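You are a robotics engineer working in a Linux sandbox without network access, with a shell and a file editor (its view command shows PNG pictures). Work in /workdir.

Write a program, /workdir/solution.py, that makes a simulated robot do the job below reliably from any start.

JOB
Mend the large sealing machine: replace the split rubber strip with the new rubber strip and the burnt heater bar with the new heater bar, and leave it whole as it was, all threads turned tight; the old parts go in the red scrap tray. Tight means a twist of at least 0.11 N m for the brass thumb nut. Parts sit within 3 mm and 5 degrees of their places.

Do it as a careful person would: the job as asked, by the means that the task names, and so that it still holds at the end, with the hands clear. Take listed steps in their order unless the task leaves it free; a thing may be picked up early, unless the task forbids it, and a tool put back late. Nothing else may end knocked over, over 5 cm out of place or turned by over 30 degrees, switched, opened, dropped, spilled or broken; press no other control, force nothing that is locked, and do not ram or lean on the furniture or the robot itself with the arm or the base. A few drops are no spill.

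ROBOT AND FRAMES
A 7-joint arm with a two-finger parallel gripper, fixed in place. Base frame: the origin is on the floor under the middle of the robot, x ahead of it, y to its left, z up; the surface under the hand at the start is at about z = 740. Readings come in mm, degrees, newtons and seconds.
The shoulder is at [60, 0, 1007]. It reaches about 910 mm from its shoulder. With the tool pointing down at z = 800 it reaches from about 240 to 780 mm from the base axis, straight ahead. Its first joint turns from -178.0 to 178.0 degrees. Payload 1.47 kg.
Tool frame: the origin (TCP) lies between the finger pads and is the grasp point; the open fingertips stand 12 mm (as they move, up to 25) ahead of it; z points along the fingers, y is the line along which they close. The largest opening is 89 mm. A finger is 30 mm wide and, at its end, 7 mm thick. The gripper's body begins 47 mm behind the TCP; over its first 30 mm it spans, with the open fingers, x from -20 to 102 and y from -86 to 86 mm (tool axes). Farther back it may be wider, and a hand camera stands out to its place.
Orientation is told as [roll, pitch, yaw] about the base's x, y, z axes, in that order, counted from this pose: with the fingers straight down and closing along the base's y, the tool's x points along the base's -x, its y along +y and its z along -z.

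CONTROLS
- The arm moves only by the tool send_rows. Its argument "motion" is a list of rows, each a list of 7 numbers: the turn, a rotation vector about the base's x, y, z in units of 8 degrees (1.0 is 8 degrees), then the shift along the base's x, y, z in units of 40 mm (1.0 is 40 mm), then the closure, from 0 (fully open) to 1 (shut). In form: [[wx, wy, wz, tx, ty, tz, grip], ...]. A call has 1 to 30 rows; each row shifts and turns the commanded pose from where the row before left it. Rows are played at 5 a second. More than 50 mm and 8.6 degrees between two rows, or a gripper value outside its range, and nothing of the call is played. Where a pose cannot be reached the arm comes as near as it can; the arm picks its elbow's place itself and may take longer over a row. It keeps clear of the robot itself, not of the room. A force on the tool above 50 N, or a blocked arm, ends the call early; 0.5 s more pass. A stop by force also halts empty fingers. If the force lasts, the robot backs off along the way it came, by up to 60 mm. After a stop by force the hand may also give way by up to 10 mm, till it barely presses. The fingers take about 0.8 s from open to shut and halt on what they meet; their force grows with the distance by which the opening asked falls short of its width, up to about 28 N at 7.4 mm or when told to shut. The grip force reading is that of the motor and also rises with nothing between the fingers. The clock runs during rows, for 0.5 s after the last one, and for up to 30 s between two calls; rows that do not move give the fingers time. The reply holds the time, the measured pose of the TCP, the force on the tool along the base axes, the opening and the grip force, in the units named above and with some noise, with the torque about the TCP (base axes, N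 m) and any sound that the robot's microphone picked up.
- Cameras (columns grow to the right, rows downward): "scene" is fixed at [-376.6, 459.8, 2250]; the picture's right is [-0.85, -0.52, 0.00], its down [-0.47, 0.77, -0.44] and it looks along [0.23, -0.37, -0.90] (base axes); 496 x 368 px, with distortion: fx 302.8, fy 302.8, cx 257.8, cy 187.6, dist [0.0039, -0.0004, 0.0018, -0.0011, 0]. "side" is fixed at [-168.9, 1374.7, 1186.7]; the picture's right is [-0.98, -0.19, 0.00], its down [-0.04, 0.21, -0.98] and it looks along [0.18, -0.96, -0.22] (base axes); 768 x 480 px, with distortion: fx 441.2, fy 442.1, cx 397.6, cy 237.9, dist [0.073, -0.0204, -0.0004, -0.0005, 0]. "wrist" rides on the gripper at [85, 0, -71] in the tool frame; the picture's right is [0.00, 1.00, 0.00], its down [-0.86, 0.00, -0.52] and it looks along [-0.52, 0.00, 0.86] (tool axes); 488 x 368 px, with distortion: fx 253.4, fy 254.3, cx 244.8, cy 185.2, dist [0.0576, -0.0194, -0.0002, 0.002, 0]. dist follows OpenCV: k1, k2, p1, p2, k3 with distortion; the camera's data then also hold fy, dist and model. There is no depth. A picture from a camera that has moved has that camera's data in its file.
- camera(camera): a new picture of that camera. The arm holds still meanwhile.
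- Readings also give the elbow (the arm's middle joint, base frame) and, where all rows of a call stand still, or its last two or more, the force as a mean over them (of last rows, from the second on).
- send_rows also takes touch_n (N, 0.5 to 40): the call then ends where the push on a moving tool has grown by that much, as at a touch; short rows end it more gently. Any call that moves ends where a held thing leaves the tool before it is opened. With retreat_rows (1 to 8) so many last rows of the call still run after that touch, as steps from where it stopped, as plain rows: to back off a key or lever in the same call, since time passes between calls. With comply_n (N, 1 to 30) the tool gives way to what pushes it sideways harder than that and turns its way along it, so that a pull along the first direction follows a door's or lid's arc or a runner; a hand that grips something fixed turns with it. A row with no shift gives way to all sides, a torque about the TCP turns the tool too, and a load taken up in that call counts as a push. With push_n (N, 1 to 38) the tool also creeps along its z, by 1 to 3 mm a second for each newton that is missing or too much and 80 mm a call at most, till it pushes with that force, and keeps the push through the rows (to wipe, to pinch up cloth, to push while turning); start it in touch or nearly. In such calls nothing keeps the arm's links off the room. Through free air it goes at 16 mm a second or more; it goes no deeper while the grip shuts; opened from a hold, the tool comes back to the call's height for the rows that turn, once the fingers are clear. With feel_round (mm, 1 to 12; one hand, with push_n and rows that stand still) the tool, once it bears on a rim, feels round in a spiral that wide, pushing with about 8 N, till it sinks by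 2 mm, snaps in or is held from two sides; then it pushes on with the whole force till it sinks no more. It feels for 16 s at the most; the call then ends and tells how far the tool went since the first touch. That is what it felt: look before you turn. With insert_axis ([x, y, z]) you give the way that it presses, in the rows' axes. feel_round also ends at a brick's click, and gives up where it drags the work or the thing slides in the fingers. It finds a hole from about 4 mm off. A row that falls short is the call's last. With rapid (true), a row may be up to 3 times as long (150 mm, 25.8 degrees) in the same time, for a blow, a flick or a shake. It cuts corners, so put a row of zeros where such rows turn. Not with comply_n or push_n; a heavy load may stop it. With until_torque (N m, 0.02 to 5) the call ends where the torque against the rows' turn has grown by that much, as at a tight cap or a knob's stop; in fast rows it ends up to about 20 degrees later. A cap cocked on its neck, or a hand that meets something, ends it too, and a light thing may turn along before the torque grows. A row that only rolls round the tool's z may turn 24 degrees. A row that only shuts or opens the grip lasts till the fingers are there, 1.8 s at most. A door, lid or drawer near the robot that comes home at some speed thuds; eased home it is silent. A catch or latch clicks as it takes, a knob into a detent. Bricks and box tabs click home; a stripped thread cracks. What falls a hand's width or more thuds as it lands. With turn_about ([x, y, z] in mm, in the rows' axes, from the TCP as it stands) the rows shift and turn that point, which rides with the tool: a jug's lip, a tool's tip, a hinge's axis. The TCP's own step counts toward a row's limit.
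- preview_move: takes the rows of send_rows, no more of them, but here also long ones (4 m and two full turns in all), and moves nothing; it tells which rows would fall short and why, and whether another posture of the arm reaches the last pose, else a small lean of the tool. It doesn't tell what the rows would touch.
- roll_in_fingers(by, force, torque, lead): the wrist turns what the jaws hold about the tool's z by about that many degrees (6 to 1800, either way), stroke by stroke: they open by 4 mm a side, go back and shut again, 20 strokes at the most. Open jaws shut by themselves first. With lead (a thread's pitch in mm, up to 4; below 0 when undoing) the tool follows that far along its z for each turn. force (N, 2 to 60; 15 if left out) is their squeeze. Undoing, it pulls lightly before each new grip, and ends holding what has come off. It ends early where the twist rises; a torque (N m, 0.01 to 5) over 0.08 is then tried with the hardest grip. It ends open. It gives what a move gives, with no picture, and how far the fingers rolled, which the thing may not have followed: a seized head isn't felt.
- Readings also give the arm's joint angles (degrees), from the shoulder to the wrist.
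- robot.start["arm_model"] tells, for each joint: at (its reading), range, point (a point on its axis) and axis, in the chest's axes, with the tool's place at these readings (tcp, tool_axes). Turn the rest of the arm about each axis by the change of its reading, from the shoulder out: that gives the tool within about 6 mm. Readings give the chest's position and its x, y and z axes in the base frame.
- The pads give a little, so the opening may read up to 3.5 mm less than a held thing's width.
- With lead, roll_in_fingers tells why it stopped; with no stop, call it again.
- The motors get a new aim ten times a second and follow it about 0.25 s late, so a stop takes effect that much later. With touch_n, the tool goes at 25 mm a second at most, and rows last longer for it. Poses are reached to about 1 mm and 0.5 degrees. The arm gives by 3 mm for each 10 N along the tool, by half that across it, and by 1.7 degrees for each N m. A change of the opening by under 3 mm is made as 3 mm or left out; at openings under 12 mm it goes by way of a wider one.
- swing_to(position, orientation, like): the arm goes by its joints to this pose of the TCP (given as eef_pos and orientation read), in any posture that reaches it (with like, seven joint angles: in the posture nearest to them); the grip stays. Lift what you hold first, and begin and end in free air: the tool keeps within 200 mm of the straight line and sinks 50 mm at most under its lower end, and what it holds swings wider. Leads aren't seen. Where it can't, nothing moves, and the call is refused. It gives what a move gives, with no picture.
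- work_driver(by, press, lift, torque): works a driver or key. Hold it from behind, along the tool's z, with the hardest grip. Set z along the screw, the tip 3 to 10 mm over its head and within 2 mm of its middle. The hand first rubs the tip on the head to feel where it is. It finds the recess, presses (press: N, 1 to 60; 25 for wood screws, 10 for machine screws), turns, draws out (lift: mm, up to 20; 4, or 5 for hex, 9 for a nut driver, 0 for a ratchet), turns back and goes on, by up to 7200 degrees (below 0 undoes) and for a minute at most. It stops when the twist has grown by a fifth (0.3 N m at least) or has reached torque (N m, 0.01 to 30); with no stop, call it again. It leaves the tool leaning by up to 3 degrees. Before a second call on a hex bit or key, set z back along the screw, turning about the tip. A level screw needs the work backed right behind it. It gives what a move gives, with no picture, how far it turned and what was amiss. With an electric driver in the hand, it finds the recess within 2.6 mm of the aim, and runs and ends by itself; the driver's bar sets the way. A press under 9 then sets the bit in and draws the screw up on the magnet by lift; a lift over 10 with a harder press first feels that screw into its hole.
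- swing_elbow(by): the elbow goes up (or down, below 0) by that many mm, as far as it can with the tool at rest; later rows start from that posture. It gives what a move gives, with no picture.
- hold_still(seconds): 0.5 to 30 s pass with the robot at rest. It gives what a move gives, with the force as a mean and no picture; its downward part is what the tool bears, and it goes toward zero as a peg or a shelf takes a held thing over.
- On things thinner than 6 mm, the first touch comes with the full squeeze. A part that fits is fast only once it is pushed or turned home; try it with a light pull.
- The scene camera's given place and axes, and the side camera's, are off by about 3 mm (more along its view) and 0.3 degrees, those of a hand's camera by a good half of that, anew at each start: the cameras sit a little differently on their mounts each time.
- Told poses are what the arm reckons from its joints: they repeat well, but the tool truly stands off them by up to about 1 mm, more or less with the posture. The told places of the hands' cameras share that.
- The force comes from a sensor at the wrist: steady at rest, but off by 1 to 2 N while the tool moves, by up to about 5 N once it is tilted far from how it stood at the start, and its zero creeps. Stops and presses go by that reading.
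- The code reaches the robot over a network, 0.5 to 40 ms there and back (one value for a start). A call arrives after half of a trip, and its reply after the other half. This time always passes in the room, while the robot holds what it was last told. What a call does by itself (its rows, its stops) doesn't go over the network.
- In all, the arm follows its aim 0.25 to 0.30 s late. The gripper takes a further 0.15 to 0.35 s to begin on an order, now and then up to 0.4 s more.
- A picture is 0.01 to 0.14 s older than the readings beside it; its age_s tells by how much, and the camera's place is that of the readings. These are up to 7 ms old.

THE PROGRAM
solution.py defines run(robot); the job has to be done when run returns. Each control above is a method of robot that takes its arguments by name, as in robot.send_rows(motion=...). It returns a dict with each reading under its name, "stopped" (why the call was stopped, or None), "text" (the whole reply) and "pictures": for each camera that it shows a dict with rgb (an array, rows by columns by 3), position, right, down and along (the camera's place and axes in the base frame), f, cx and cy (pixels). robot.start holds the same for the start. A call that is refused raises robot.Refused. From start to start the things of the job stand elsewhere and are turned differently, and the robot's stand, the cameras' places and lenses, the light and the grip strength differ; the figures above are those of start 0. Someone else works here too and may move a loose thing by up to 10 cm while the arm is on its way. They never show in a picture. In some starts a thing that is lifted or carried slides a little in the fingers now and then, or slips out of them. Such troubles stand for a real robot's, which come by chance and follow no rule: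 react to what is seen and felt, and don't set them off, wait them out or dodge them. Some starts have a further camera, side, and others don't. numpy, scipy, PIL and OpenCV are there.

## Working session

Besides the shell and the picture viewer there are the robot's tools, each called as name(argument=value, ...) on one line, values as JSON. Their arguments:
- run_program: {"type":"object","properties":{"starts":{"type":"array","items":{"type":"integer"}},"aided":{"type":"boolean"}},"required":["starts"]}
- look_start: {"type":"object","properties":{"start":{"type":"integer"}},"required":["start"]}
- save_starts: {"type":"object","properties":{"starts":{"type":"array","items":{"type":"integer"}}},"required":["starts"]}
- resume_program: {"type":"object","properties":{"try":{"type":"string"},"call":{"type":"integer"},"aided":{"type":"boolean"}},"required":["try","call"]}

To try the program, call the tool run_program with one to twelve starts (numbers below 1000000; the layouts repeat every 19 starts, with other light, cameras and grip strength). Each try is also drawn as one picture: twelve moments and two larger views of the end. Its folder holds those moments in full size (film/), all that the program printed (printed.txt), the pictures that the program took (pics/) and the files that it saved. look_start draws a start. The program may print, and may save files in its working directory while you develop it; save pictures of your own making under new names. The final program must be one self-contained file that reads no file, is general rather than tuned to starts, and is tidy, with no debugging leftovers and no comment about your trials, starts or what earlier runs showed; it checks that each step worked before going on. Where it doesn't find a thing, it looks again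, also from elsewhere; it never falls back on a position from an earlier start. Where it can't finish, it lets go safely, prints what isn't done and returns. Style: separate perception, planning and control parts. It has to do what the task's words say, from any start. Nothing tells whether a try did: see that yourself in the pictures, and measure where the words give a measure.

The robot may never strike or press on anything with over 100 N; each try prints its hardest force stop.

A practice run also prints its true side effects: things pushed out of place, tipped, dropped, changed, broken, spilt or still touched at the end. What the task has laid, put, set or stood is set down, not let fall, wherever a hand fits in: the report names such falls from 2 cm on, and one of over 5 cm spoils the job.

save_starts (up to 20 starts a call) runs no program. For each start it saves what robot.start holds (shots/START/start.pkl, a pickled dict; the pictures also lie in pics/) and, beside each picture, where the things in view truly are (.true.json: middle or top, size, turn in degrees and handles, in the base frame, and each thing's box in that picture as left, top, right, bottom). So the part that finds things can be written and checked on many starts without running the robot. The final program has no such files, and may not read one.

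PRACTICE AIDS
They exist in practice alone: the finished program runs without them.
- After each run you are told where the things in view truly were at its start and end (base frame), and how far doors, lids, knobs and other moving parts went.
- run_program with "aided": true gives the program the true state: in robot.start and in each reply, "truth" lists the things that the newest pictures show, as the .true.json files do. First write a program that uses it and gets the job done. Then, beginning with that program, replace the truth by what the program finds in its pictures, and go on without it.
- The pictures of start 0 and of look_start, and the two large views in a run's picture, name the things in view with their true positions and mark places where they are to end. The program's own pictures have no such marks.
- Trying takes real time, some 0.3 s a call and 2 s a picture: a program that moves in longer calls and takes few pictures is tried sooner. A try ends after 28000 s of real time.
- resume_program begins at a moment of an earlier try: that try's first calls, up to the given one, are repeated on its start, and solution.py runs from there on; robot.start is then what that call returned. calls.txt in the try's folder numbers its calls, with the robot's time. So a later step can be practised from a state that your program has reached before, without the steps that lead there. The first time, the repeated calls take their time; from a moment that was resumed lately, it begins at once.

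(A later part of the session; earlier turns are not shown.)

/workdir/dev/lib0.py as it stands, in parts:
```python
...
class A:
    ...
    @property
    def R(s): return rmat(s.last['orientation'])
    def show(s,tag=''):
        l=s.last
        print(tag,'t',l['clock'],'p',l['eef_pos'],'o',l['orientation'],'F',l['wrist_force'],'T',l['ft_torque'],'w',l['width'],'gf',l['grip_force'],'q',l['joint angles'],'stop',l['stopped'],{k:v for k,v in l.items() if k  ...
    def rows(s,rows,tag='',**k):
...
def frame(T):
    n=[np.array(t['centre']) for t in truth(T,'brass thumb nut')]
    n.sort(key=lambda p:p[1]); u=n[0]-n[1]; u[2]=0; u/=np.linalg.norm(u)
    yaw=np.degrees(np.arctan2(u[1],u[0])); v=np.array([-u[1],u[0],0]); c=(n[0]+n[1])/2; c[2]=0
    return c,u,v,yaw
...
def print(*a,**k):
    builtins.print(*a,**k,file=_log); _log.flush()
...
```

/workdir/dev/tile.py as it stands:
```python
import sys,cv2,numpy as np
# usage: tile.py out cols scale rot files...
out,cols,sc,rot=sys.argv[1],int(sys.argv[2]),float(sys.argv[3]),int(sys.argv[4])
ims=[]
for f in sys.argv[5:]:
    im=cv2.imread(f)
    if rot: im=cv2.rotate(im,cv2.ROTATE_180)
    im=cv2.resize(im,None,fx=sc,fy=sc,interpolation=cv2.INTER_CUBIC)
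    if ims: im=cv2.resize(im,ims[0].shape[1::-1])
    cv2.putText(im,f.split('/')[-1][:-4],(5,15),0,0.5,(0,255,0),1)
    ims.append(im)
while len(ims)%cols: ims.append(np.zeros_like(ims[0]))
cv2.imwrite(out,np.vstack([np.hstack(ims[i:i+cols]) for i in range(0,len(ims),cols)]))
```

View /workdir/dev/a.png

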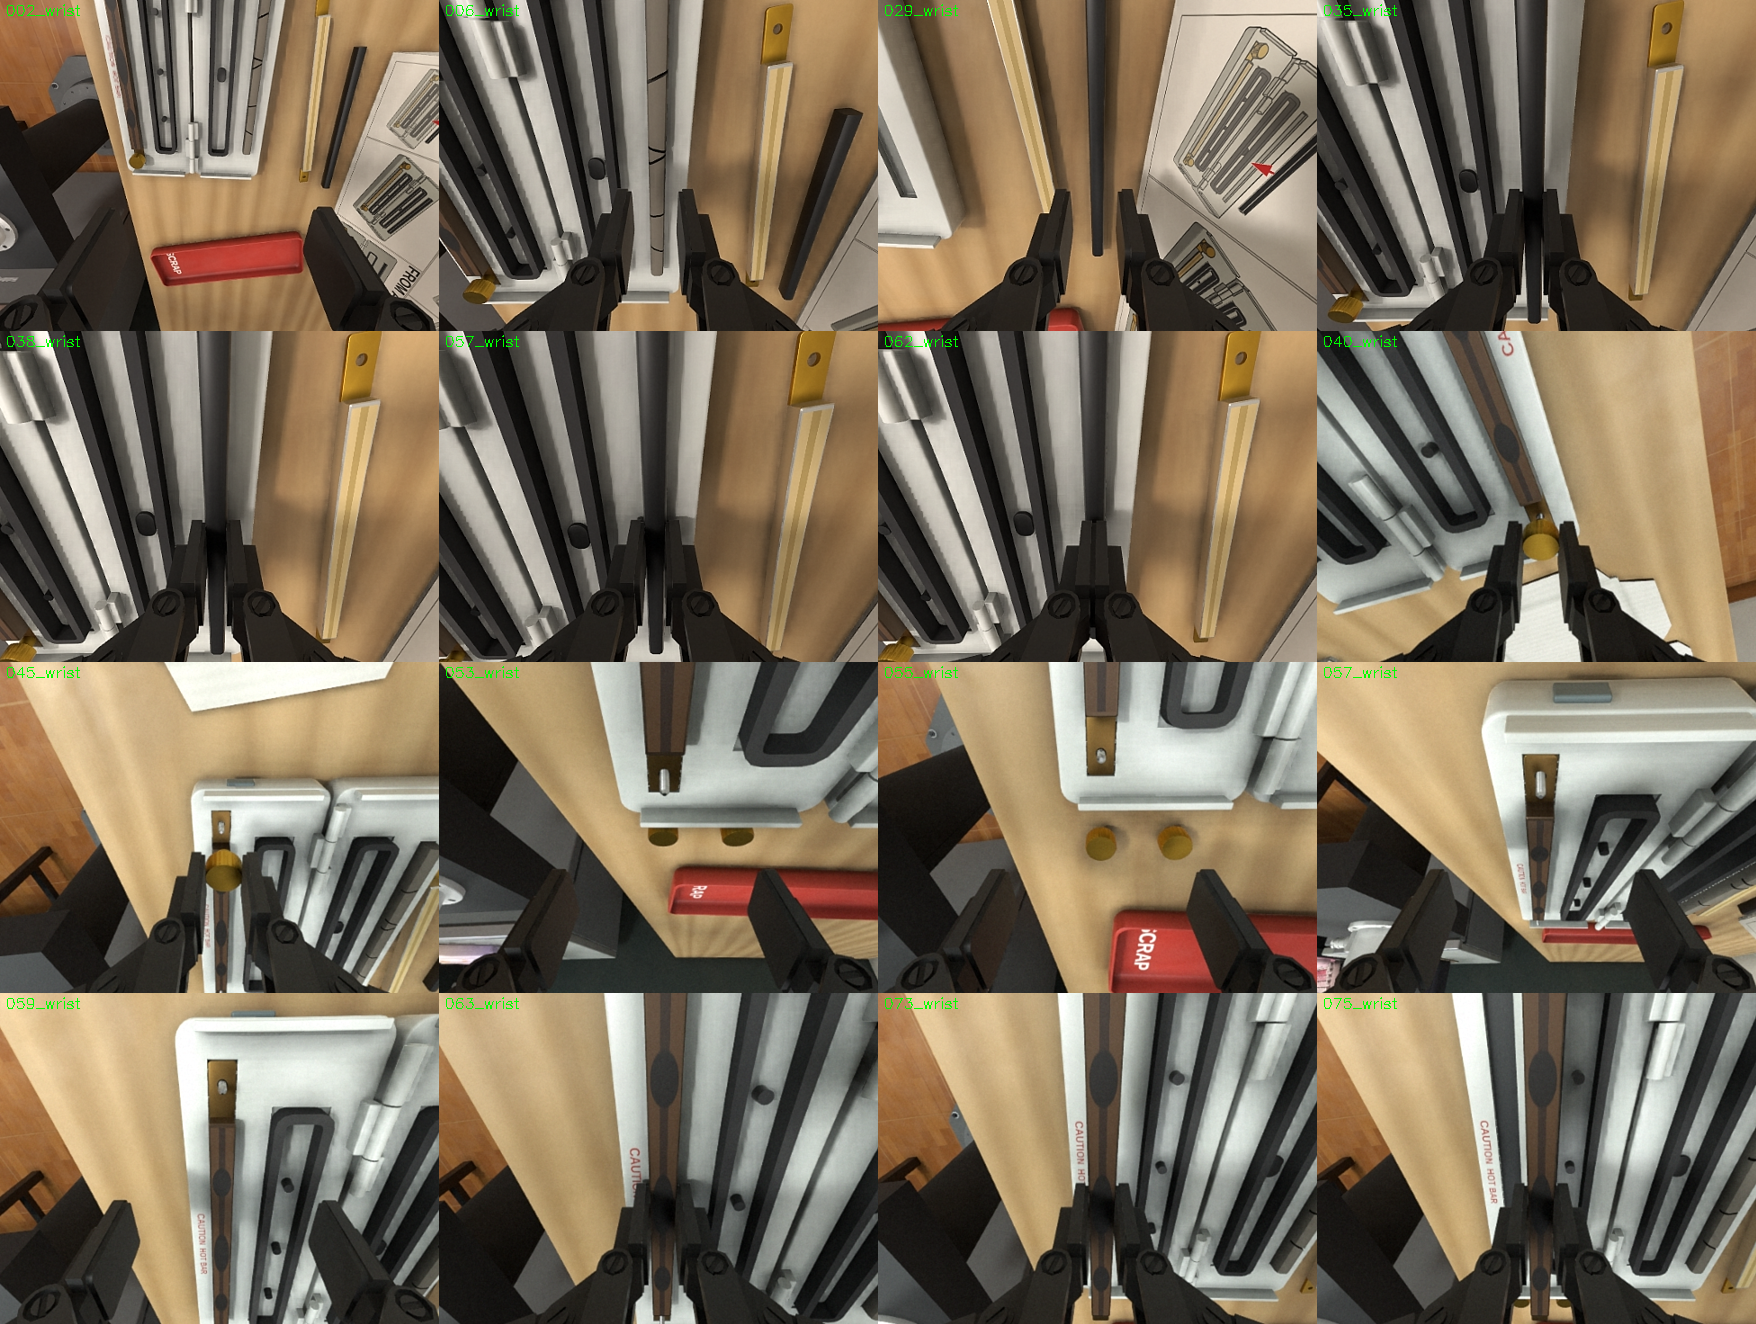

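```bash
cd /workdir; cat runs/015_start4/pics/029_wrist.json | head -c 900; echo; python -c "
import pickle
r=pickle.load(open('runs/007_start6/n1.pkl','rb'))
print({k:v for k,v in r.items() if k not in('pictures','truth','text')}); print({k:v for k,v in r['pictures']['wrist'].items() if k!='rgb'})
d=pickle.load(open('shots/0/start.pkl','rb')); print([j['range'] for j in d['arm_model']['joints']] if 'joints' in d['arm_model'] else d['arm_model'])
"; python dev/tile.py dev/a.png 5 0.7 1 $(for i in $(seq 0 18); do echo shots/$i/pics/000_wrist.png; done)
```

```text
{"position": [692.2, 289.4, 900.3], "right": [0.9994, 0.0352, -0.002], "down": [0.0312, -0.8548, 0.518], "along": [0.0165, -0.5178, -0.8554], "f": 253.4, "cx": 244.8, "cy": 185.2, "fy": 254.3, "dist": [0.0576, -0.0194, -0.0002, 0.002, 0], "model": "radial", "age_s": 0.031}
{'stopped': None, 'taken': ''}
{'position': array([424.1, 462.8, 873.1]), 'right': array([ 0.9903, -0.139 , -0.0011]), 'down': array([-0.1186, -0.849 ,  0.515 ]), 'along': array([-0.0725, -0.5098, -0.8572]), 'f': 253.4, 'cx': 244.8, 'cy': 185.2, 'fy': 254.3, 'dist': array([ 0.0576, -0.0194, -0.0002,  0.002 ,  0.    ]), 'model': 'radial', 'age_s': 0.025}
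{'at': [70.32, -50.94, -40.74, 122.92, -30.81, 98.66, -143.23], 'range': [[-175.0, 175.0], [-116.0, 118.0], [-175.0, 175.0], [-3.0, 181.0], [-175.0, 175.0], [-95.0, 178.0], [-175.0, 175.0]], 'point': [[60.0, 0.0, 0.0], [60.0, 0.0, 0.0], [-16.6, -214.2, 184.6], [24.1, -202.2, 215.5], [311.3, -37.9, 333.2], [311.3, -37.9, 333.2], [372.3, 7.6, 236.2]], 'axis': [[0.0, 0.0, 1.0], [-0.9416, 0.3368, 0.0], [-0.2615, -0.7311, 0.6301], [-0.575, 0.6424, 0.5067], [0.7929, 0.5902, 0.1515], [-0.5972, 0.8021, 0.0006], [0.0004, 0.001, -1.0]], 'slides': [False, False, False, False, False, False, False], 'tcp': [372.3, 7.7, 86.4], 'tool_axes': [[-1.0, 0.0018, -0.0004], [0.0018, 1.0, 0.001], [0.0004, 0.001, -1.0]]}
```

View /workdir/dev/a.png

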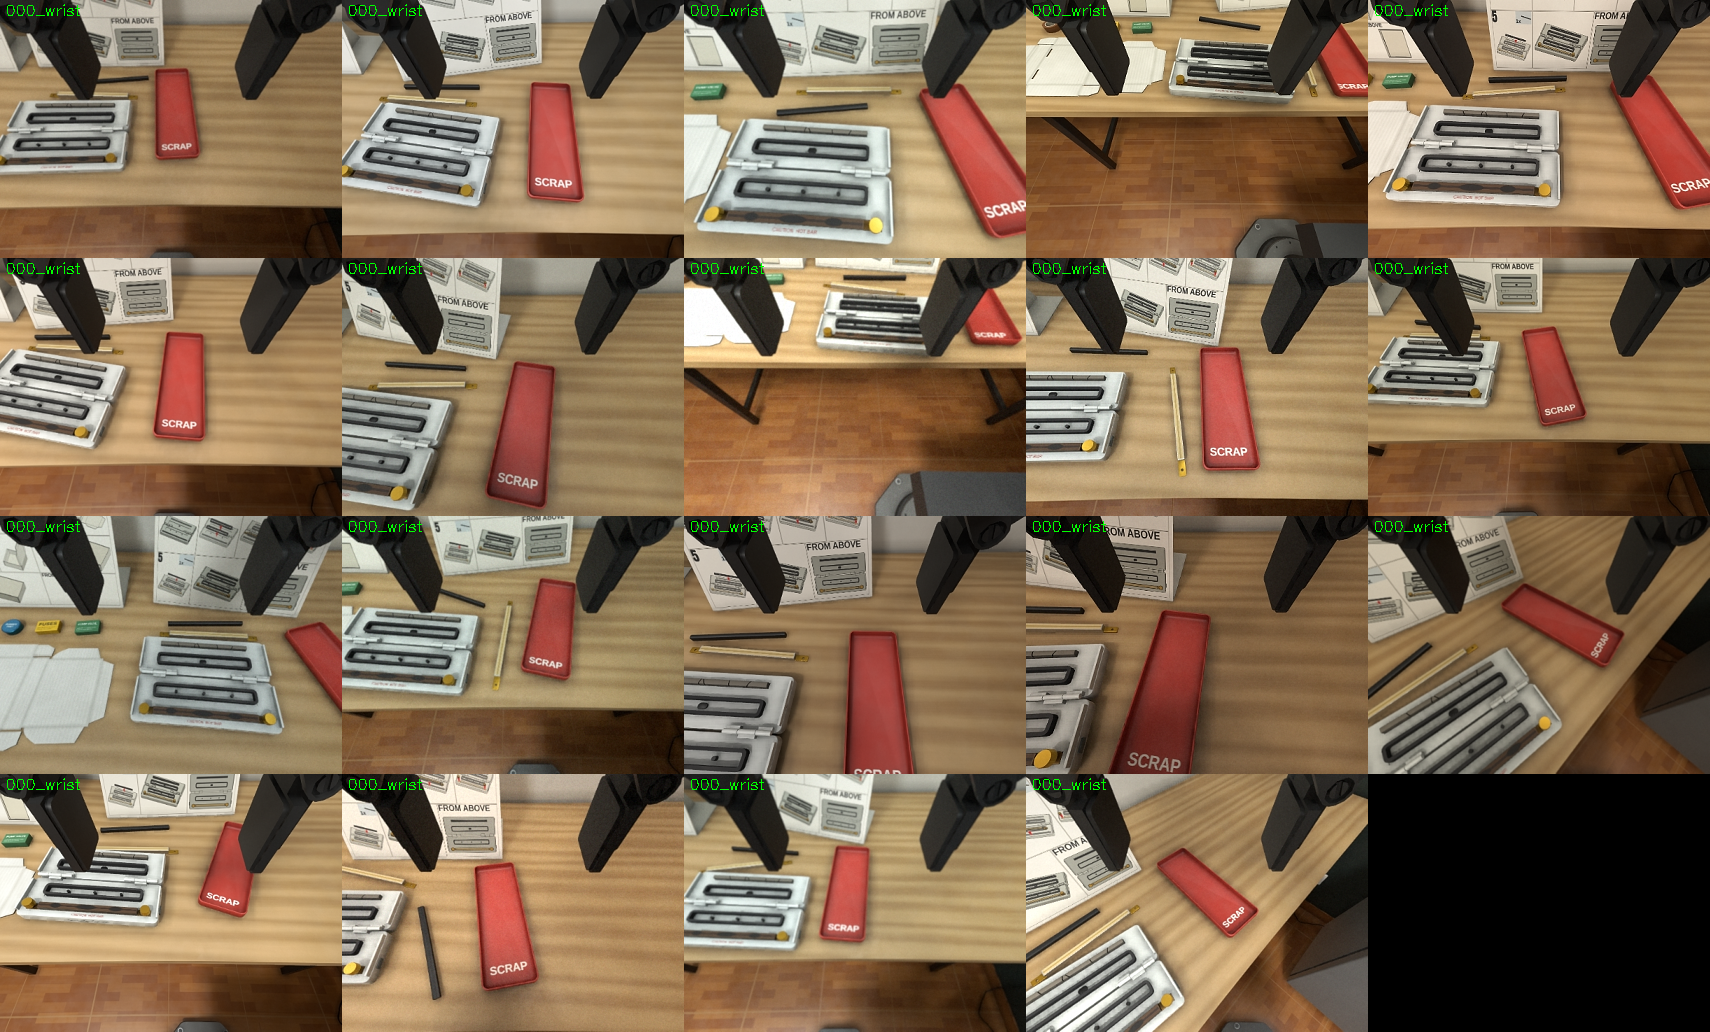

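```bash
mkdir -p /workdir/src; cd /workdir/src; cat > ctl0.py <<'E'
import numpy as np
from scipy.spatial.transform import Rotation
UP = np.array([0.0, 0.0, 1.0])
FULL_OPENING=88.8
SHOULDER=np.array([60.,0])
def unit(yaw): return np.array([np.cos(np.radians(yaw)),np.sin(np.radians(yaw)),0.])
def at(p,z): return np.array([p[0],p[1],z],float)
def azimuth(p): return np.degrees(np.arctan2(p[1]-SHOULDER[1],p[0]-SHOULDER[0]))
def reach(p): return np.hypot(p[1]-SHOULDER[1],p[0]-SHOULDER[0])
def turn(v): return Rotation.from_rotvec(v,degrees=True).as_matrix()
def tool_axes(yaw,lean=(0,0,0)): return turn(np.array(lean,float))@turn(UP*yaw)@np.diag([-1.,1,-1])
class Arm:
    def __init__(s,robot):
        s.robot=robot; s.state=robot.start; s.opening=FULL_OPENING
    @property
    def pos(s): return np.array(s.state['eef_pos'],float)
    @property
    def axes(s): return Rotation.from_euler('xyz',s.state['orientation'],degrees=True).as_matrix()@np.diag([-1.,1,-1])
    @property
    def lean(s):
        z=s.axes[:,2]; a=np.cross(-UP,z); n=np.linalg.norm(a)
        return a*np.degrees(np.arctan2(n,-z[2]))/max(n,1e-9)
    @property
    def yaw(s):
        x=-turn(-s.lean)@s.axes[:,0]; y=np.degrees(np.arctan2(x[1],x[0])); az=azimuth(s.pos)
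        return az-(az-y)%360
    def send(s,steps,**k):
        g=float(np.clip(1-s.opening/FULL_OPENING,0,1))
        rows=[[*map(float,np.array(w)/8),*map(float,np.array(d)/40),g] for w,d in steps]
        for i in range(0,len(rows),30):
            s.state=s.robot.send_rows(motion=rows[i:i+30],**k)
            if s.state['stopped']: break
        return s.state
    def move(s,pos,yaw=None,lean=(0,0,0),step=40,rest=1,**k):
        p0,y0,l0=s.pos,s.yaw,s.lean; yaw=y0 if yaw is None else yaw; lean=np.array(lean,float)
        n=max(1,int(np.ceil(max(np.linalg.norm(pos-p0)/step,(abs(yaw-y0)+np.linalg.norm(lean-l0))/8.3))))
        R=[tool_axes(y0+(yaw-y0)*t,l0+(lean-l0)*t) for t in np.linspace(0,1,n+1)]
        steps=[(Rotation.from_matrix(b@a.T).as_rotvec(degrees=True),(pos-p0)/n) for a,b in zip(R,R[1:])]
        return s.send(steps+[(np.zeros(3),np.zeros(3))]*rest,**k)
    def grip(s,w):
        s.opening=w; return s.send([(np.zeros(3),np.zeros(3))]*2)
    def swing(s,p,yaw):
        az=azimuth(p)
        s.state=s.robot.swing_to(position=[float(x) for x in p],orientation=[0,0,float((yaw+180)%360-180)],like=[float(az),0,0,100,0,80,float(az-yaw-180)])
E
cd ..; cat > solution.py <<'E'
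import sys; sys.path.insert(0,'/workdir/src')
import numpy as np, json, cv2, os
from ctl0 import *
def run(robot):
    a=Arm(robot); log=[]; T={}
    os.makedirs('d',exist_ok=True)
    def upd(r):
        n={}
        for t in r.get('truth',[]):
            if 'yaw' in t: n.setdefault(t['name'],[]).append(t)
        for k,v in n.items():
            if k in T and len(v)==1 and 'centre' in v[0] and len(T[k])==1 and np.linalg.norm(np.subtract(v[0]['centre'],T[k][0]['centre']))>4 and k!=held[0]: print('MOVED',k,T[k][0]['centre'],T[k][0]['yaw'],v[0]['centre'],v[0]['yaw'],a.state['clock'],a.pos,file=f)
            if len(v)>=len(T.get(k,[])): T[k]=v
    f=open('log.txt','w'); held=['']
    def pic(tag):
        r=robot.camera(camera='wrist'); upd(r); p=r['pictures']['wrist']
        nm=f'd/{len(log):02d}_{tag}.png'; cv2.imwrite(nm,p['rgb'][:,:,::-1])
        log.append(dict(file=nm,tag=tag,cam={k:(v.tolist() if hasattr(v,'tolist') else v) for k,v in p.items() if k!='rgb'},width=a.state['width'],pos=a.state['eef_pos'],o=a.state['orientation'],q=a.state['joint angles'],truth=dict(T)))
        json.dump(log,open('data.json','w'))
    def fit(yaw,p): 
        az=azimuth(p); return az-(az-yaw)%360
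    def clamp(p,r=715):
        k=min(1,r/reach(p)); return np.array([60+(p[0]-60)*k,p[1]*k,p[2]])
    upd(robot.start)
    a.move(at(a.pos,1080))
    for i,az in enumerate((75,50,25,0,-20)):
        p=at(np.array([60,0,0])+470*unit(az),1080)
        if i==0: a.swing(p,az-90)
        a.move(p,az-90,rest=2); pic('survey')
    n=sorted([np.array(t['centre']) for t in T['brass thumb nut']],key=lambda p:p[1]); u=n[0]-n[1]; ym=np.degrees(np.arctan2(u[1],u[0])); c=(n[0]+n[1])/2; v=unit(ym+90)
    a.move(at(c+v*60,980),ym,rest=2); pic('mhigh')
    for p,ys in ((n[0],(0,-90,-180)),(n[1],(-180,-90,0))):
        for y in ys: a.move(at(p,850),ym+y,rest=2); pic('nut')
    a.opening=40
    for name,half,off,z in (('new heater bar',133,52,769.5),('new rubber strip',105,30,770)):
        def pose():
            t=T[name][0]; c=np.array(t['centre'])
            opts=[(fit(t['yaw']+k,c),c-unit(t['yaw']+k)*off) for k in (0,180)]
            opts=[o for o in opts if abs(azimuth(o[1])-o[0]-180)<160]
            y,g=min(opts,key=lambda o:reach(o[1])); return c,y,g
        c,y,g=pose()
        a.move(at(a.pos,880))
        y2=fit(y+180,c)
        if abs(azimuth(c)-y2-180)<165:
            a.move(clamp(at(c+unit(y2)*60,880)),y2,rest=2); pic(name[4:7]+'high'); c,y,g=pose()
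            a.move(clamp(at(c+unit(y2)*(half-15),805),705),y2,rest=2); pic(name[4:7]+'end'); a.move(at(a.pos,880))
        a.move(clamp(at(g,880)),y,rest=2); pic(name[4:7]+'high'); c,y,g=pose()
        a.move(clamp(at(c+unit(y)*(half-15),805),705),y,rest=2); pic(name[4:7]+'end'); c,y,g=pose()
        a.opening=26; a.move(clamp(at(g,815)),y,rest=3); pic(name[4:7]+'hover'); c,y,g=pose()
        if reach(g)>722: continue
        a.move(at(g,z),y); a.grip(0); pic(name[4:7]+'held'); held[0]=name
        def st(tag):
            upd(a.state); t=T[name][0]; print(name[4:7],tag,a.state['clock'],np.round((np.array(t['centre'])-a.pos)@a.axes),t['tilt'],a.state['width'],a.state['grip_force'],a.state['stopped'],a.state.get('heard',''),file=f)
        st('grip'); a.move(at(g,z+30),y,step=15); st('lift'); 
        if a.state['width']>5:
            pic(name[4:7]+'held')
            m=np.array(T['large vacuum sealer'][0]['centre'])
            a.move(at(g,820),y); st('lift'); a.move(at(m+v*100,820),y,step=25); st('carry'); pic(name[4:7]+'held'); a.move(at(g,820),y,step=25); st('carry')
            if a.state['width']>5: a.move(at(g,z+5),y); st('down'); a.move(at(g,z-3),y,step=2,touch_n=2); st('down')
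        a.grip(26); a.move(at(a.pos,850)); upd(a.state); held[0]=''; a.opening=40
    t=T['red scrap tray'][0]; c=np.array(t['centre']); a.move(at(a.pos,900)); a.opening=88.8
    a.move(at(c,930),fit(t['yaw'],c),rest=2); pic('tray'); a.move(at(c,900),fit(t['yaw']-90,c),rest=2); pic('tray')
    f.close()
E
```

```text
(no output)
```

run_program(starts=[19,20,21,22,23,24,25,26,27,28], aided=true)

```text
start 19: the program ran to its end; ended at 110 s after 81 calls; force stops 0; side effects: none; picture: runs/016_start19/film.png
truly, at the start (base frame, mm): large vacuum sealer middle [469.0, 267.0, 758.0], turned -89.0 degrees; new heater bar middle [657.0, 240.0, 746.0], turned -92.0 degrees; brass thumb nut middle [440.0, 388.0, 773.0], turned -89.0 degrees; brass thumb nut middle [443.0, 144.0, 773.0], turned -89.0 degrees; foam ring middle [483.0, 267.0, 768.0], turned -89.0 degrees; foam ring middle [559.0, 268.0, 768.0], turned -89.0 degrees; new rubber strip middle [721.0, 182.0, 747.0], turned -84.0 degrees; split rubber strip middle [601.0, 268.0, 767.0], turned -89.0 degrees; burnt heater bar middle [441.0, 266.0, 767.0], turned -89.0 degrees; scrap top [605.0, -4.0, 744.0], turned -88.0 degrees; red scrap tray middle [605.0, -4.0, 751.0], turned -88.0 degrees
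truly, at the end (base frame, mm): large vacuum sealer middle [469.0, 267.0, 758.0], turned -89.0 degrees; new heater bar middle [656.0, 241.0, 746.0], turned -92.0 degrees; brass thumb nut middle [440.0, 388.0, 773.0], turned -89.0 degrees; brass thumb nut middle [443.0, 144.0, 773.0], turned -89.0 degrees; foam ring middle [483.0, 267.0, 768.0], turned -89.0 degrees; foam ring middle [559.0, 268.0, 768.0], turned -89.0 degrees; new rubber strip middle [692.0, 256.0, 747.0], turned -84.0 degrees; split rubber strip middle [601.0, 268.0, 767.0], turned -89.0 degrees; burnt heater bar middle [441.0, 266.0, 767.0], turned -89.0 degrees; scrap top [605.0, -4.0, 744.0], turned -88.0 degrees; red scrap tray middle [605.0, -4.0, 751.0], turned -88.0 degrees; large sealer lid middle [573.0, 268.0, 752.0], turned to 180.0 degrees (shut 0.0, open 180.0); leaflet middle [885.0, 240.0, 873.0], turned -88.0 degrees
truly, parts that move: white card box right lid wing turns from 90 (shut) to 0 (open) degrees: 0 at the start, 0 to 0 on the way, 0 at the end; large sealer lid turns from 0 (shut) to 180 (open) degrees: 180 at the start, 180 to 180 on the way, 180 at the end; white card box lid flap turns from 90 (shut) to 0 (open) degrees: 0 at the start, 0 to 0 on the way, 0 at the end; white card box lid turns from 90 (shut) to 0 (open) degrees: 0 at the start, 0 to 0 on the way, 0 at the end; white card box left lid wing turns from 90 (shut) to 0 (open) degrees: 0 at the start, 0 to 0 on the way, 0 at the end; white card box right back ear turns from 90 (shut) to 0 (open) degrees: 0 at the start, 0 to 0 on the way, 0 at the end

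start 20: the program ran to its end; ended at 94 s after 68 calls; force stops 0; side effects: none; picture: runs/016_start20/film.png
truly, at the start (base frame, mm): large vacuum sealer middle [512.0, 260.0, 758.0], turned -99.0 degrees; new heater bar middle [708.0, 288.0, 746.0], turned -94.0 degrees; brass thumb nut middle [504.0, 385.0, 773.0], turned -99.0 degrees; brass thumb nut middle [464.0, 144.0, 773.0], turned -99.0 degrees; foam ring middle [526.0, 258.0, 768.0], turned -99.0 degrees; foam ring middle [601.0, 245.0, 768.0], turned -99.0 degrees; new rubber strip middle [758.0, 258.0, 747.0], turned -90.0 degrees; split rubber strip middle [642.0, 238.0, 767.0], turned -99.0 degrees; burnt heater bar middle [484.0, 264.0, 767.0], turned -99.0 degrees; scrap top [606.0, -38.0, 744.0], turned -95.0 degrees; large sealer lid middle [614.0, 243.0, 752.0], turned to 180.0 degrees (shut 0.0, open 180.0); white card box lid flap middle [563.0, 519.0, 741.0], turned to 0.0 degrees (shut 90.0, open 0.0); white card box right lid wing middle [472.0, 598.0, 741.0], turned to 0.0 degrees (shut 90.0, open 0.0); white card box lid middle [563.0, 600.0, 741.0], turned to 0.0 degrees (shut 90.0, open 0.0)
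truly, at the end (base frame, mm): large vacuum sealer middle [512.0, 260.0, 758.0], turned -99.0 degrees; new heater bar middle [709.0, 288.0, 746.0], turned -94.0 degrees; brass thumb nut middle [504.0, 385.0, 773.0], turned -99.0 degrees; brass thumb nut middle [464.0, 144.0, 773.0], turned -99.0 degrees; foam ring middle [526.0, 258.0, 768.0], turned -99.0 degrees; foam ring middle [601.0, 245.0, 768.0], turned -99.0 degrees; new rubber strip middle [758.0, 258.0, 747.0], turned -90.0 degrees; split rubber strip middle [642.0, 238.0, 767.0], turned -99.0 degrees; burnt heater bar middle [484.0, 264.0, 767.0], turned -99.0 degrees; scrap top [606.0, -38.0, 744.0], turned -95.0 degrees; red scrap tray middle [606.0, -38.0, 751.0], turned -95.0 degrees; large sealer lid middle [614.0, 243.0, 752.0], turned to 180.0 degrees (shut 0.0, open 180.0); leaflet middle [917.0, 188.0, 873.0], turned -79.0 degrees
truly, parts that move: large sealer lid turns from 0 (shut) to 180 (open) degrees: 180 at the start, 180 to 180 on the way, 180 at the end; white card box lid flap turns from 90 (shut) to 0 (open) degrees: 0 at the start, 0 to 0 on the way, 0 at the end; white card box right lid wing turns from 90 (shut) to 0 (open) degrees: 0 at the start, 0 to 0 on the way, 0 at the end; white card box lid turns from 90 (shut) to 0 (open) degrees: 0 at the start, 0 to 0 on the way, 0 at the end; white card box left lid wing turns from 90 (shut) to 0 (open) degrees: 0 at the start, 0 to 0 on the way, 0 at the end; white card box right back ear turns from 90 (shut) to 0 (open) degrees: 0 at the start, 0 to 0 on the way, 0 at the end

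start 21: the program ran to its end; ended at 112 s after 81 calls; force stops 0; side effects: none; picture: runs/016_start21/film.png
truly, at the start (base frame, mm): large vacuum sealer middle [333.0, 229.0, 758.0], turned -94.0 degrees; new heater bar middle [593.0, 154.0, 746.0], turned -89.0 degrees; brass thumb nut middle [314.0, 353.0, 773.0], turned -94.0 degrees; brass thumb nut middle [296.0, 109.0, 773.0], turned -94.0 degrees; foam ring middle [347.0, 228.0, 768.0], turned -94.0 degrees; foam ring middle [423.0, 223.0, 768.0], turned -94.0 degrees; new rubber strip middle [534.0, 214.0, 745.0], turned -84.0 degrees; split rubber strip middle [464.0, 220.0, 767.0], turned -94.0 degrees; burnt heater bar middle [305.0, 231.0, 767.0], turned -94.0 degrees; scrap top [443.0, -98.0, 744.0], turned -80.0 degrees; red scrap tray middle [443.0, -98.0, 751.0], turned -80.0 degrees
truly, at the end (base frame, mm): large vacuum sealer middle [333.0, 229.0, 758.0], turned -94.0 degrees; new heater bar middle [593.0, 154.0, 746.0], turned -89.0 degrees; brass thumb nut middle [314.0, 353.0, 773.0], turned -94.0 degrees; brass thumb nut middle [296.0, 109.0, 773.0], turned -94.0 degrees; foam ring middle [347.0, 228.0, 768.0], turned -94.0 degrees; foam ring middle [423.0, 223.0, 768.0], turned -94.0 degrees; new rubber strip middle [535.0, 213.0, 745.0], turned -84.0 degrees; split rubber strip middle [464.0, 220.0, 767.0], turned -94.0 degrees; burnt heater bar middle [305.0, 231.0, 767.0], turned -94.0 degrees; scrap top [443.0, -98.0, 744.0], turned -80.0 degrees; red scrap tray middle [443.0, -98.0, 751.0], turned -80.0 degrees; large sealer lid middle [436.0, 222.0, 752.0], turned to 180.0 degrees (shut 0.0, open 180.0); leaflet middle [749.0, 158.0, 873.0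], turned -87.0 degrees
truly, parts that move: white card box right lid wing turns from 90 (shut) to 0 (open) degrees: 0 at the start, 0 to 0 on the way, 0 at the end; white card box right back ear turns from 90 (shut) to 0 (open) degrees: 0 at the start, 0 to 0 on the way, 0 at the end; white card box lid flap turns from 90 (shut) to 0 (open) degrees: 0 at the start, 0 to 0 on the way, 0 at the end; white card box lid turns from 90 (shut) to 0 (open) degrees: 0 at the start, 0 to 0 on the way, 0 at the end; white card box right side turns from 90 (shut) to 0 (open) degrees: 0 at the start, 0 to 0 on the way, 0 at the end; white card box back wall turns from 90 (shut) to 0 (open) degrees: -0 at the start, -0 to -0 on the way, -0 at the end; large sealer lid turns from 0 (shut) to 180 (open) degrees: 180 at the start, 180 to 180 on the way, 180 at the end; white card box left lid wing turns from 90 (shut) to 0 (open) degrees: 0 at the start, 0 to 0 on the way, 0 at the end

start 22: the program ran to its end; ended at 96 s after 68 calls; force stops 0; side effects: none; picture: runs/016_start22/film.png
truly, at the start (base frame, mm): large vacuum sealer middle [482.0, 327.0, 758.0], turned -96.0 degrees; new heater bar middle [574.0, 105.0, 746.0], turned 175.0 degrees; brass thumb nut middle [468.0, 452.0, 773.0], turned -96.0 degrees; brass thumb nut middle [441.0, 209.0, 773.0], turned -96.0 degrees; foam ring middle [496.0, 326.0, 768.0], turned -96.0 degrees; foam ring middle [572.0, 317.0, 768.0], turned -96.0 degrees; new rubber strip middle [764.0, 300.0, 745.0], turned -107.0 degrees; split rubber strip middle [613.0, 313.0, 767.0], turned -96.0 degrees; burnt heater bar middle [454.0, 330.0, 767.0], turned -96.0 degrees; scrap top [592.0, 10.0, 744.0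], turned -92.0 degrees; red scrap tray middle [592.0, 10.0, 751.0], turned -92.0 degrees; large sealer lid middle [585.0, 316.0, 752.0], turned to 180.0 degrees (shut 0.0, open 180.0)
truly, at the end (base frame, mm): large vacuum sealer middle [482.0, 327.0, 758.0], turned -96.0 degrees; new heater bar middle [575.0, 105.0, 746.0], turned 175.0 degrees; brass thumb nut middle [468.0, 452.0, 773.0], turned -96.0 degrees; brass thumb nut middle [441.0, 209.0, 773.0], turned -96.0 degrees; foam ring middle [496.0, 326.0, 768.0], turned -96.0 degrees; foam ring middle [572.0, 317.0, 768.0], turned -96.0 degrees; new rubber strip middle [764.0, 300.0, 745.0], turned -107.0 degrees; split rubber strip middle [613.0, 313.0, 767.0], turned -96.0 degrees; burnt heater bar middle [454.0, 330.0, 767.0], turned -96.0 degrees; scrap top [592.0, 10.0, 744.0], turned -92.0 degrees; red scrap tray middle [592.0, 10.0, 751.0], turned -92.0 degrees; large sealer lid middle [585.0, 316.0, 752.0], turned to 180.0 degrees (shut 0.0, open 180.0); leaflet middle [960.0, 129.0, 873.0], turned -83.0 degrees
truly, parts that move: large sealer lid turns from 0 (shut) to 180 (open) degrees: 180 at the start, 180 to 180 on the way, 180 at the end; white card box lid flap turns from 90 (shut) to 0 (open) degrees: 0 at the start, 0 to 0 on the way, 0 at the end; white card box right lid wing turns from 90 (shut) to 0 (open) degrees: 0 at the start, 0 to 0 on the way, 0 at the end; white card box lid turns from 90 (shut) to 0 (open) degrees: 0 at the start, 0 to 0 on the way, 0 at the end; white card box left lid wing turns from 90 (shut) to 0 (open) degrees: 0 at the start, 0 to 0 on the way, 0 at the end; white card box right back ear turns from 90 (shut) to 0 (open) degrees: 0 at the start, 0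 to 0 on the way, 0 at the end

start 23: the program ran to its end; ended at 112 s after 81 calls; force stops 0; side effects: none; picture: runs/016_start23/film.png
truly, at the start (base frame, mm): large vacuum sealer middle [433.0, 287.0, 758.0], turned -93.0 degrees; new heater bar middle [650.0, 238.0, 746.0], turned -84.0 degrees; brass thumb nut middle [410.0, 410.0, 773.0], turned -93.0 degrees; brass thumb nut middle [399.0, 166.0, 773.0], turned -93.0 degrees; foam ring middle [447.0, 286.0, 768.0], turned -93.0 degrees; foam ring middle [523.0, 283.0, 768.0], turned -93.0 degrees; new rubber strip middle [696.0, 205.0, 747.0], turned -88.0 degrees; split rubber strip middle [564.0, 281.0, 767.0], turned -93.0 degrees; burnt heater bar middle [405.0, 288.0, 767.0], turned -93.0 degrees; scrap top [536.0, -91.0, 744.0], turned -80.0 degrees; red scrap tray middle [536.0, -91.0, 751.0], turned -80.0 degrees
truly, at the end (base frame, mm): large vacuum sealer middle [433.0, 287.0, 758.0], turned -93.0 degrees; new heater bar middle [651.0, 238.0, 746.0], turned -84.0 degrees; brass thumb nut middle [410.0, 410.0, 773.0], turned -93.0 degrees; brass thumb nut middle [399.0, 166.0, 773.0], turned -93.0 degrees; foam ring middle [447.0, 286.0, 768.0], turned -93.0 degrees; foam ring middle [523.0, 283.0, 768.0], turned -93.0 degrees; new rubber strip middle [696.0, 206.0, 747.0], turned -88.0 degrees; split rubber strip middle [564.0, 281.0, 767.0], turned -93.0 degrees; burnt heater bar middle [405.0, 288.0, 767.0], turned -93.0 degrees; scrap top [536.0, -91.0, 744.0], turned -80.0 degrees; red scrap tray middle [536.0, -91.0, 751.0], turned -80.0 degrees; leaflet middle [827.0, 91.0, 873.0], turned -91.0 degrees; large sealer lid middle [536.0, 282.0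, 752.0], turned to 180.0 degrees (shut 0.0, open 180.0)
truly, parts that move: white card box right lid wing turns from 90 (shut) to 0 (open) degrees: 0 at the start, 0 to 0 on the way, 0 at the end; white card box right back ear turns from 90 (shut) to 0 (open) degrees: 0 at the start, 0 to 0 on the way, 0 at the end; large sealer lid turns from 0 (shut) to 180 (open) degrees: 180 at the start, 180 to 180 on the way, 180 at the end; white card box lid flap turns from 90 (shut) to 0 (open) degrees: 0 at the start, 0 to 0 on the way, 0 at the end; white card box lid turns from 90 (shut) to 0 (open) degrees: 0 at the start, 0 to 0 on the way, 0 at the end; white card box left lid wing turns from 90 (shut) to 0 (open) degrees: 0 at the start, 0 to 0 on the way, 0 at the end; white card box left back ear turns from 90 (shut) to 0 (open) degrees: 0 at the start, 0 to 0 on the way, 0 at the end

start 24: the program ran to its end; ended at 107 s after 81 calls; force stops 0; side effects: none; picture: runs/016_start24/film.png
truly, at the start (base frame, mm): large vacuum sealer middle [452.0, 309.0, 758.0], turned -101.0 degrees; new heater bar middle [648.0, 287.0, 746.0], turned -93.0 degrees; brass thumb nut middle [448.0, 435.0, 773.0], turned -101.0 degrees; brass thumb nut middle [401.0, 195.0, 773.0], turned -101.0 degrees; foam ring middle [466.0, 307.0, 768.0], turned -101.0 degrees; foam ring middle [540.0, 292.0, 768.0], turned -101.0 degrees; new rubber strip middle [694.0, 305.0, 747.0], turned -89.0 degrees; split rubber strip middle [581.0, 284.0, 767.0], turned -101.0 degrees; burnt heater bar middle [424.0, 315.0, 767.0], turned -101.0 degrees; scrap top [547.0, -11.0, 744.0], turned -95.0 degrees; large sealer lid middle [553.0, 290.0, 752.0], turned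 to 180.0 degrees (shut 0.0, open 180.0); white card box lid flap middle [513.0, 519.0, 741.0], turned to 0.0 degrees (shut 90.0, open 0.0); white card box right lid wing middle [422.0, 598.0, 741.0], turned to 0.0 degrees (shut 90.0, open 0.0); white card box lid middle [513.0, 600.0, 741.0], turned to 0.0 degrees (shut 90.0, open 0.0); white card box left lid wing middle [604.0, 598.0, 741.0], turned to 0.0 degrees (shut 90.0, open 0.0)
truly, at the end (base frame, mm): large vacuum sealer middle [452.0, 309.0, 758.0], turned -101.0 degrees; new heater bar middle [649.0, 287.0, 746.0], turned -93.0 degrees; brass thumb nut middle [448.0, 435.0, 773.0], turned -101.0 degrees; brass thumb nut middle [401.0, 195.0, 773.0], turned -101.0 degrees; foam ring middle [466.0, 307.0, 768.0], turned -101.0 degrees; foam ring middle [540.0, 292.0, 768.0], turned -101.0 degrees; new rubber strip middle [695.0, 305.0, 747.0], turned -89.0 degrees; split rubber strip middle [581.0, 284.0, 767.0], turned -101.0 degrees; burnt heater bar middle [424.0, 315.0, 767.0], turned -101.0 degrees; scrap top [547.0, -11.0, 744.0], turned -95.0 degrees; red scrap tray middle [547.0, -11.0, 751.0], turned -95.0 degrees; large sealer lid middle [553.0, 290.0, 752.0], turned to 180.0 degrees (shut 0.0, open 180.0); leaflet middle [849.0, 229.0, 873.0], turned -83.0 degrees
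truly, parts that move: large sealer lid turns from 0 (shut) to 180 (open) degrees: 180 at the start, 180 to 180 on the way, 180 at the end; white card box lid flap turns from 90 (shut) to 0 (open) degrees: 0 at the start, 0 to 0 on the way, 0 at the end; white card box right lid wing turns from 90 (shut) to 0 (open) degrees: 0 at the start, 0 to 0 on the way, 0 at the end; white card box lid turns from 90 (shut) to 0 (open) degrees: 0 at the start, 0 to 0 on the way, 0 at the end; white card box left lid wing turns from 90 (shut) to 0 (open) degrees: 0 at the start, 0 to 0 on the way, 0 at the end; white card box right back ear turns from 90 (shut) to 0 (open) degrees: 0 at the start, 0 to 0 on the way, 0 at the end

start 25: the program ran to its end; ended at 107 s after 81 calls; force stops 0; side effects: none; picture: runs/016_start25/film.png
truly, at the start (base frame, mm): large vacuum sealer middle [423.0, 254.0, 758.0], turned -98.0 degrees; new heater bar middle [606.0, 170.0, 746.0], turned -89.0 degrees; brass thumb nut middle [412.0, 379.0, 773.0], turned -98.0 degrees; brass thumb nut middle [378.0, 137.0, 773.0], turned -98.0 degrees; foam ring middle [437.0, 252.0, 768.0], turned -98.0 degrees; foam ring middle [512.0, 241.0, 768.0], turned -98.0 degrees; new rubber strip middle [666.0, 177.0, 747.0], turned -94.0 degrees; split rubber strip middle [554.0, 235.0, 767.0], turned -98.0 degrees; burnt heater bar middle [395.0, 258.0, 767.0], turned -98.0 degrees; scrap top [514.0, -85.0, 744.0], turned -100.0 degrees; white card box right lid wing middle [372.0, 548.0, 741.0], turned to 0.0 degrees (shut 90.0, open 0.0); white card box lid flap middle [463.0, 469.0, 741.0], turned to 0.0 degrees (shut 90.0, open 0.0); white card box right back ear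 middle [363.0, 637.0, 741.0], turned to 0.0 degrees (shut 90.0, open 0.0); white card box lid middle [463.0, 550.0, 741.0], turned to 0.0 degrees (shut 90.0, open 0.0)
truly, at the end (base frame, mm): large vacuum sealer middle [423.0, 254.0, 758.0], turned -98.0 degrees; new heater bar middle [606.0, 170.0, 746.0], turned -89.0 degrees; brass thumb nut middle [412.0, 379.0, 773.0], turned -98.0 degrees; brass thumb nut middle [378.0, 137.0, 773.0], turned -98.0 degrees; foam ring middle [437.0, 252.0, 768.0], turned -98.0 degrees; foam ring middle [512.0, 241.0, 768.0], turned -98.0 degrees; new rubber strip middle [666.0, 177.0, 747.0], turned -94.0 degrees; split rubber strip middle [554.0, 235.0, 767.0], turned -98.0 degrees; burnt heater bar middle [395.0, 258.0, 767.0], turned -98.0 degrees; scrap top [514.0, -85.0, 744.0], turned -100.0 degrees; red scrap tray middle [514.0, -85.0, 751.0], turned -100.0 degrees; large sealer lid middle [525.0, 239.0, 752.0], turned to 180.0 degrees (shut 0.0, open 180.0); leaflet middle [832.0, 178.0, 873.0], turned -102.0 degrees
truly, parts that move: white card box right lid wing turns from 90 (shut) to 0 (open) degrees: 0 at the start, 0 to 0 on the way, 0 at the end; white card box lid flap turns from 90 (shut) to 0 (open) degrees: 0 at the start, 0 to 0 on the way, 0 at the end; white card box right back ear turns from 90 (shut) to 0 (open) degrees: 0 at the start, 0 to 0 on the way, 0 at the end; white card box lid turns from 90 (shut) to 0 (open) degrees: 0 at the start, 0 to 0 on the way, 0 at the end; large sealer lid turns from 0 (shut) to 180 (open) degrees: 180 at the start, 180 to 180 on the way, 180 at the end; white card box left lid wing turns from 90 (shut) to 0 (open) degrees: 0 at the start, 0 to 0 on the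 way, 0 at the end; white card box back wall turns from 90 (shut) to 0 (open) degrees: -0 at the start, -0 to -0 on the way, -0 at the end

start 26: the program ran to its end; ended at 98 s after 68 calls; force stops 0; side effects: none; picture: runs/016_start26/film.png
truly, at the start (base frame, mm): large vacuum sealer middle [478.0, 267.0, 758.0], turned -96.0 degrees; new heater bar middle [689.0, 298.0, 746.0], turned -102.0 degrees; brass thumb nut middle [461.0, 391.0, 773.0], turned -96.0 degrees; brass thumb nut middle [438.0, 148.0, 773.0], turned -96.0 degrees; foam ring middle [491.0, 265.0, 768.0], turned -96.0 degrees; foam ring middle [567.0, 258.0, 768.0], turned -96.0 degrees; new rubber strip middle [750.0, 258.0, 747.0], turned -91.0 degrees; split rubber strip middle [609.0, 254.0, 767.0], turned -96.0 degrees; burnt heater bar middle [450.0, 269.0, 767.0], turned -96.0 degrees; scrap top [603.0, -30.0, 744.0], turned -93.0 degrees; red scrap tray middle [603.0, -30.0, 751.0], turned -93.0 degrees
truly, at the end (base frame, mm): large vacuum sealer middle [478.0, 267.0, 758.0], turned -96.0 degrees; new heater bar middle [689.0, 298.0, 746.0], turned -102.0 degrees; brass thumb nut middle [461.0, 391.0, 773.0], turned -96.0 degrees; brass thumb nut middle [438.0, 148.0, 773.0], turned -96.0 degrees; foam ring middle [491.0, 265.0, 768.0], turned -96.0 degrees; foam ring middle [567.0, 258.0, 768.0], turned -96.0 degrees; new rubber strip middle [750.0, 258.0, 747.0], turned -91.0 degrees; split rubber strip middle [609.0, 254.0, 767.0], turned -96.0 degrees; burnt heater bar middle [450.0, 269.0, 767.0], turned -96.0 degrees; scrap top [603.0, -30.0, 744.0], turned -93.0 degrees; red scrap tray middle [603.0, -30.0, 751.0], turned -93.0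 degrees; large sealer lid middle [581.0, 257.0, 752.0], turned to 180.0 degrees (shut 0.0, open 180.0); leaflet middle [898.0, 243.0, 873.0], turned -97.0 degrees
truly, parts that move: large sealer lid turns from 0 (shut) to 180 (open) degrees: 180 at the start, 180 to 180 on the way, 180 at the end; white card box lid flap turns from 90 (shut) to 0 (open) degrees: 0 at the start, 0 to 0 on the way, 0 at the end; white card box right lid wing turns from 90 (shut) to 0 (open) degrees: 0 at the start, 0 to 0 on the way, 0 at the end; white card box lid turns from 90 (shut) to 0 (open) degrees: 0 at the start, 0 to 0 on the way, 0 at the end; white card box left lid wing turns from 90 (shut) to 0 (open) degrees: 0 at the start, 0 to 0 on the way, 0 at the end; white card box right back ear turns from 90 (shut) to 0 (open) degrees: 0 at the start, 0 to 0 on the way, 0 at the end

start 27: the program ran to its end; ended at 98 s after 76 calls; force stops 0; side effects: none; picture: runs/016_start27/film.png
truly, at the start (base frame, mm): large vacuum sealer middle [462.0, 368.0, 759.0], turned -90.0 degrees; new heater bar middle [515.0, 88.0, 746.0], turned 8.0 degrees; brass thumb nut middle [434.0, 489.0, 776.0], turned -90.0 degrees; brass thumb nut middle [434.0, 245.0, 774.0], turned -90.0 degrees; foam ring middle [476.0, 368.0, 769.0], turned -90.0 degrees; foam ring middle [552.0, 368.0, 769.0], turned -90.0 degrees; new rubber strip middle [699.0, 285.0, 747.0], turned -92.0 degrees; split rubber strip middle [594.0, 368.0, 768.0], turned -90.0 degrees; burnt heater bar middle [434.0, 368.0, 769.0], turned -90.0 degrees; scrap top [548.0, -24.0, 744.0], turned -90.0 degrees; white card box right lid wing middle [422.0, 598.0, 742.0], turned to -0.0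 degrees (shut 90.0, open 0.0)
truly, at the end (base frame, mm): large vacuum sealer middle [462.0, 368.0, 759.0], turned -90.0 degrees; new heater bar middle [515.0, 87.0, 746.0], turned 8.0 degrees; brass thumb nut middle [434.0, 489.0, 776.0], turned -90.0 degrees; brass thumb nut middle [434.0, 245.0, 774.0], turned -90.0 degrees; foam ring middle [476.0, 368.0, 769.0], turned -90.0 degrees; foam ring middle [552.0, 368.0, 769.0], turned -90.0 degrees; new rubber strip middle [700.0, 286.0, 747.0], turned -92.0 degrees; split rubber strip middle [594.0, 368.0, 768.0], turned -90.0 degrees; burnt heater bar middle [434.0, 368.0, 769.0], turned -90.0 degrees; scrap top [548.0, -24.0, 744.0], turned -90.0 degrees; red scrap tray middle [548.0, -24.0, 751.0], turned -90.0 degrees; leaflet middle [860.0, 163.0, 873.0], turned -102.0 degrees; large sealer lid middle [565.0, 368.0, 753.0], turned to 180.0 degrees (shut 0.0, open 180.0)
truly, parts that move: white card box right lid wing turns from 90 (shut) to 0 (open) degrees: -0 at the start, -0 to -0 on the way, -0 at the end; large sealer lid turns from 0 (shut) to 180 (open) degrees: 180 at the start, 180 to 180 on the way, 180 at the end; white card box lid flap turns from 90 (shut) to 0 (open) degrees: -0.2 at the start, -0.2 to -0.2 on the way, -0.2 at the end; white card box lid turns from 90 (shut) to 0 (open) degrees: 0 at the start, 0 to 0 on the way, 0 at the end; white card box left lid wing turns from 90 (shut) to 0 (open) degrees: 0 at the start, 0 to 0 on the way, 0 at the end; white card box right back ear turns from 90 (shut) to 0 (open) degrees: -0 at the start, -0 to -0 on the way, -0 at the end

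start 28: the program ran to its end; ended at 104 s after 81 calls; force stops 0; side effects: none; picture: runs/016_start28/film.png
truly, at the start (base frame, mm): large vacuum sealer middle [532.0, 161.0, 758.0], turned -93.0 degrees; new heater bar middle [714.0, 176.0, 746.0], turned -90.0 degrees; brass thumb nut middle [510.0, 284.0, 773.0], turned -93.0 degrees; brass thumb nut middle [498.0, 40.0, 773.0], turned -93.0 degrees; foam ring middle [545.0, 160.0, 768.0], turned -93.0 degrees; foam ring middle [621.0, 156.0, 768.0], turned -93.0 degrees; new rubber strip middle [766.0, 184.0, 747.0], turned -96.0 degrees; split rubber strip middle [663.0, 154.0, 767.0], turned -93.0 degrees; burnt heater bar middle [504.0, 162.0, 767.0], turned -93.0 degrees; scrap top [586.0, -140.0, 744.0], turned -79.0 degrees; white card box right lid wing middle [472.0, 498.0, 741.0], turned to 0.0 degrees (shut 90.0, open 0.0); white card box right back ear middle [463.0, 587.0, 741.0], turned to 0.0 degrees (shut 90.0, open 0.0)
truly, at the end (base frame, mm): large vacuum sealer middle [532.0, 161.0, 758.0], turned -93.0 degrees; new heater bar middle [715.0, 177.0, 746.0], turned -90.0 degrees; brass thumb nut middle [510.0, 284.0, 773.0], turned -93.0 degrees; brass thumb nut middle [498.0, 40.0, 773.0], turned -93.0 degrees; foam ring middle [545.0, 160.0, 768.0], turned -93.0 degrees; foam ring middle [621.0, 156.0, 768.0], turned -93.0 degrees; new rubber strip middle [766.0, 183.0, 747.0], turned -96.0 degrees; split rubber strip middle [663.0, 154.0, 767.0], turned -93.0 degrees; burnt heater bar middle [504.0, 162.0, 767.0], turned -93.0 degrees; scrap top [586.0, -140.0, 744.0], turned -79.0 degrees; red scrap tray middle [586.0, -140.0, 751.0], turned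 -79.0 degrees; large sealer lid middle [635.0, 156.0, 752.0], turned to 180.0 degrees (shut 0.0, open 180.0); leaflet middle [933.0, 87.0, 873.0], turned -90.0 degrees
truly, parts that move: white card box right lid wing turns from 90 (shut) to 0 (open) degrees: 0 at the start, 0 to 0 on the way, 0 at the end; white card box right back ear turns from 90 (shut) to 0 (open) degrees: 0 at the start, 0 to 0 on the way, 0 at the end; white card box lid flap turns from 90 (shut) to 0 (open) degrees: 0 at the start, 0 to 0 on the way, 0 at the end; white card box lid turns from 90 (shut) to 0 (open) degrees: 0 at the start, 0 to 0 on the way, 0 at the end; large sealer lid turns from 0 (shut) to 180 (open) degrees: 180 at the start, 180 to 180 on the way, 180 at the end; white card box left lid wing turns from 90 (shut) to 0 (open) degrees: 0 at the start, 0 to 0 on the way, 0 at the end
```

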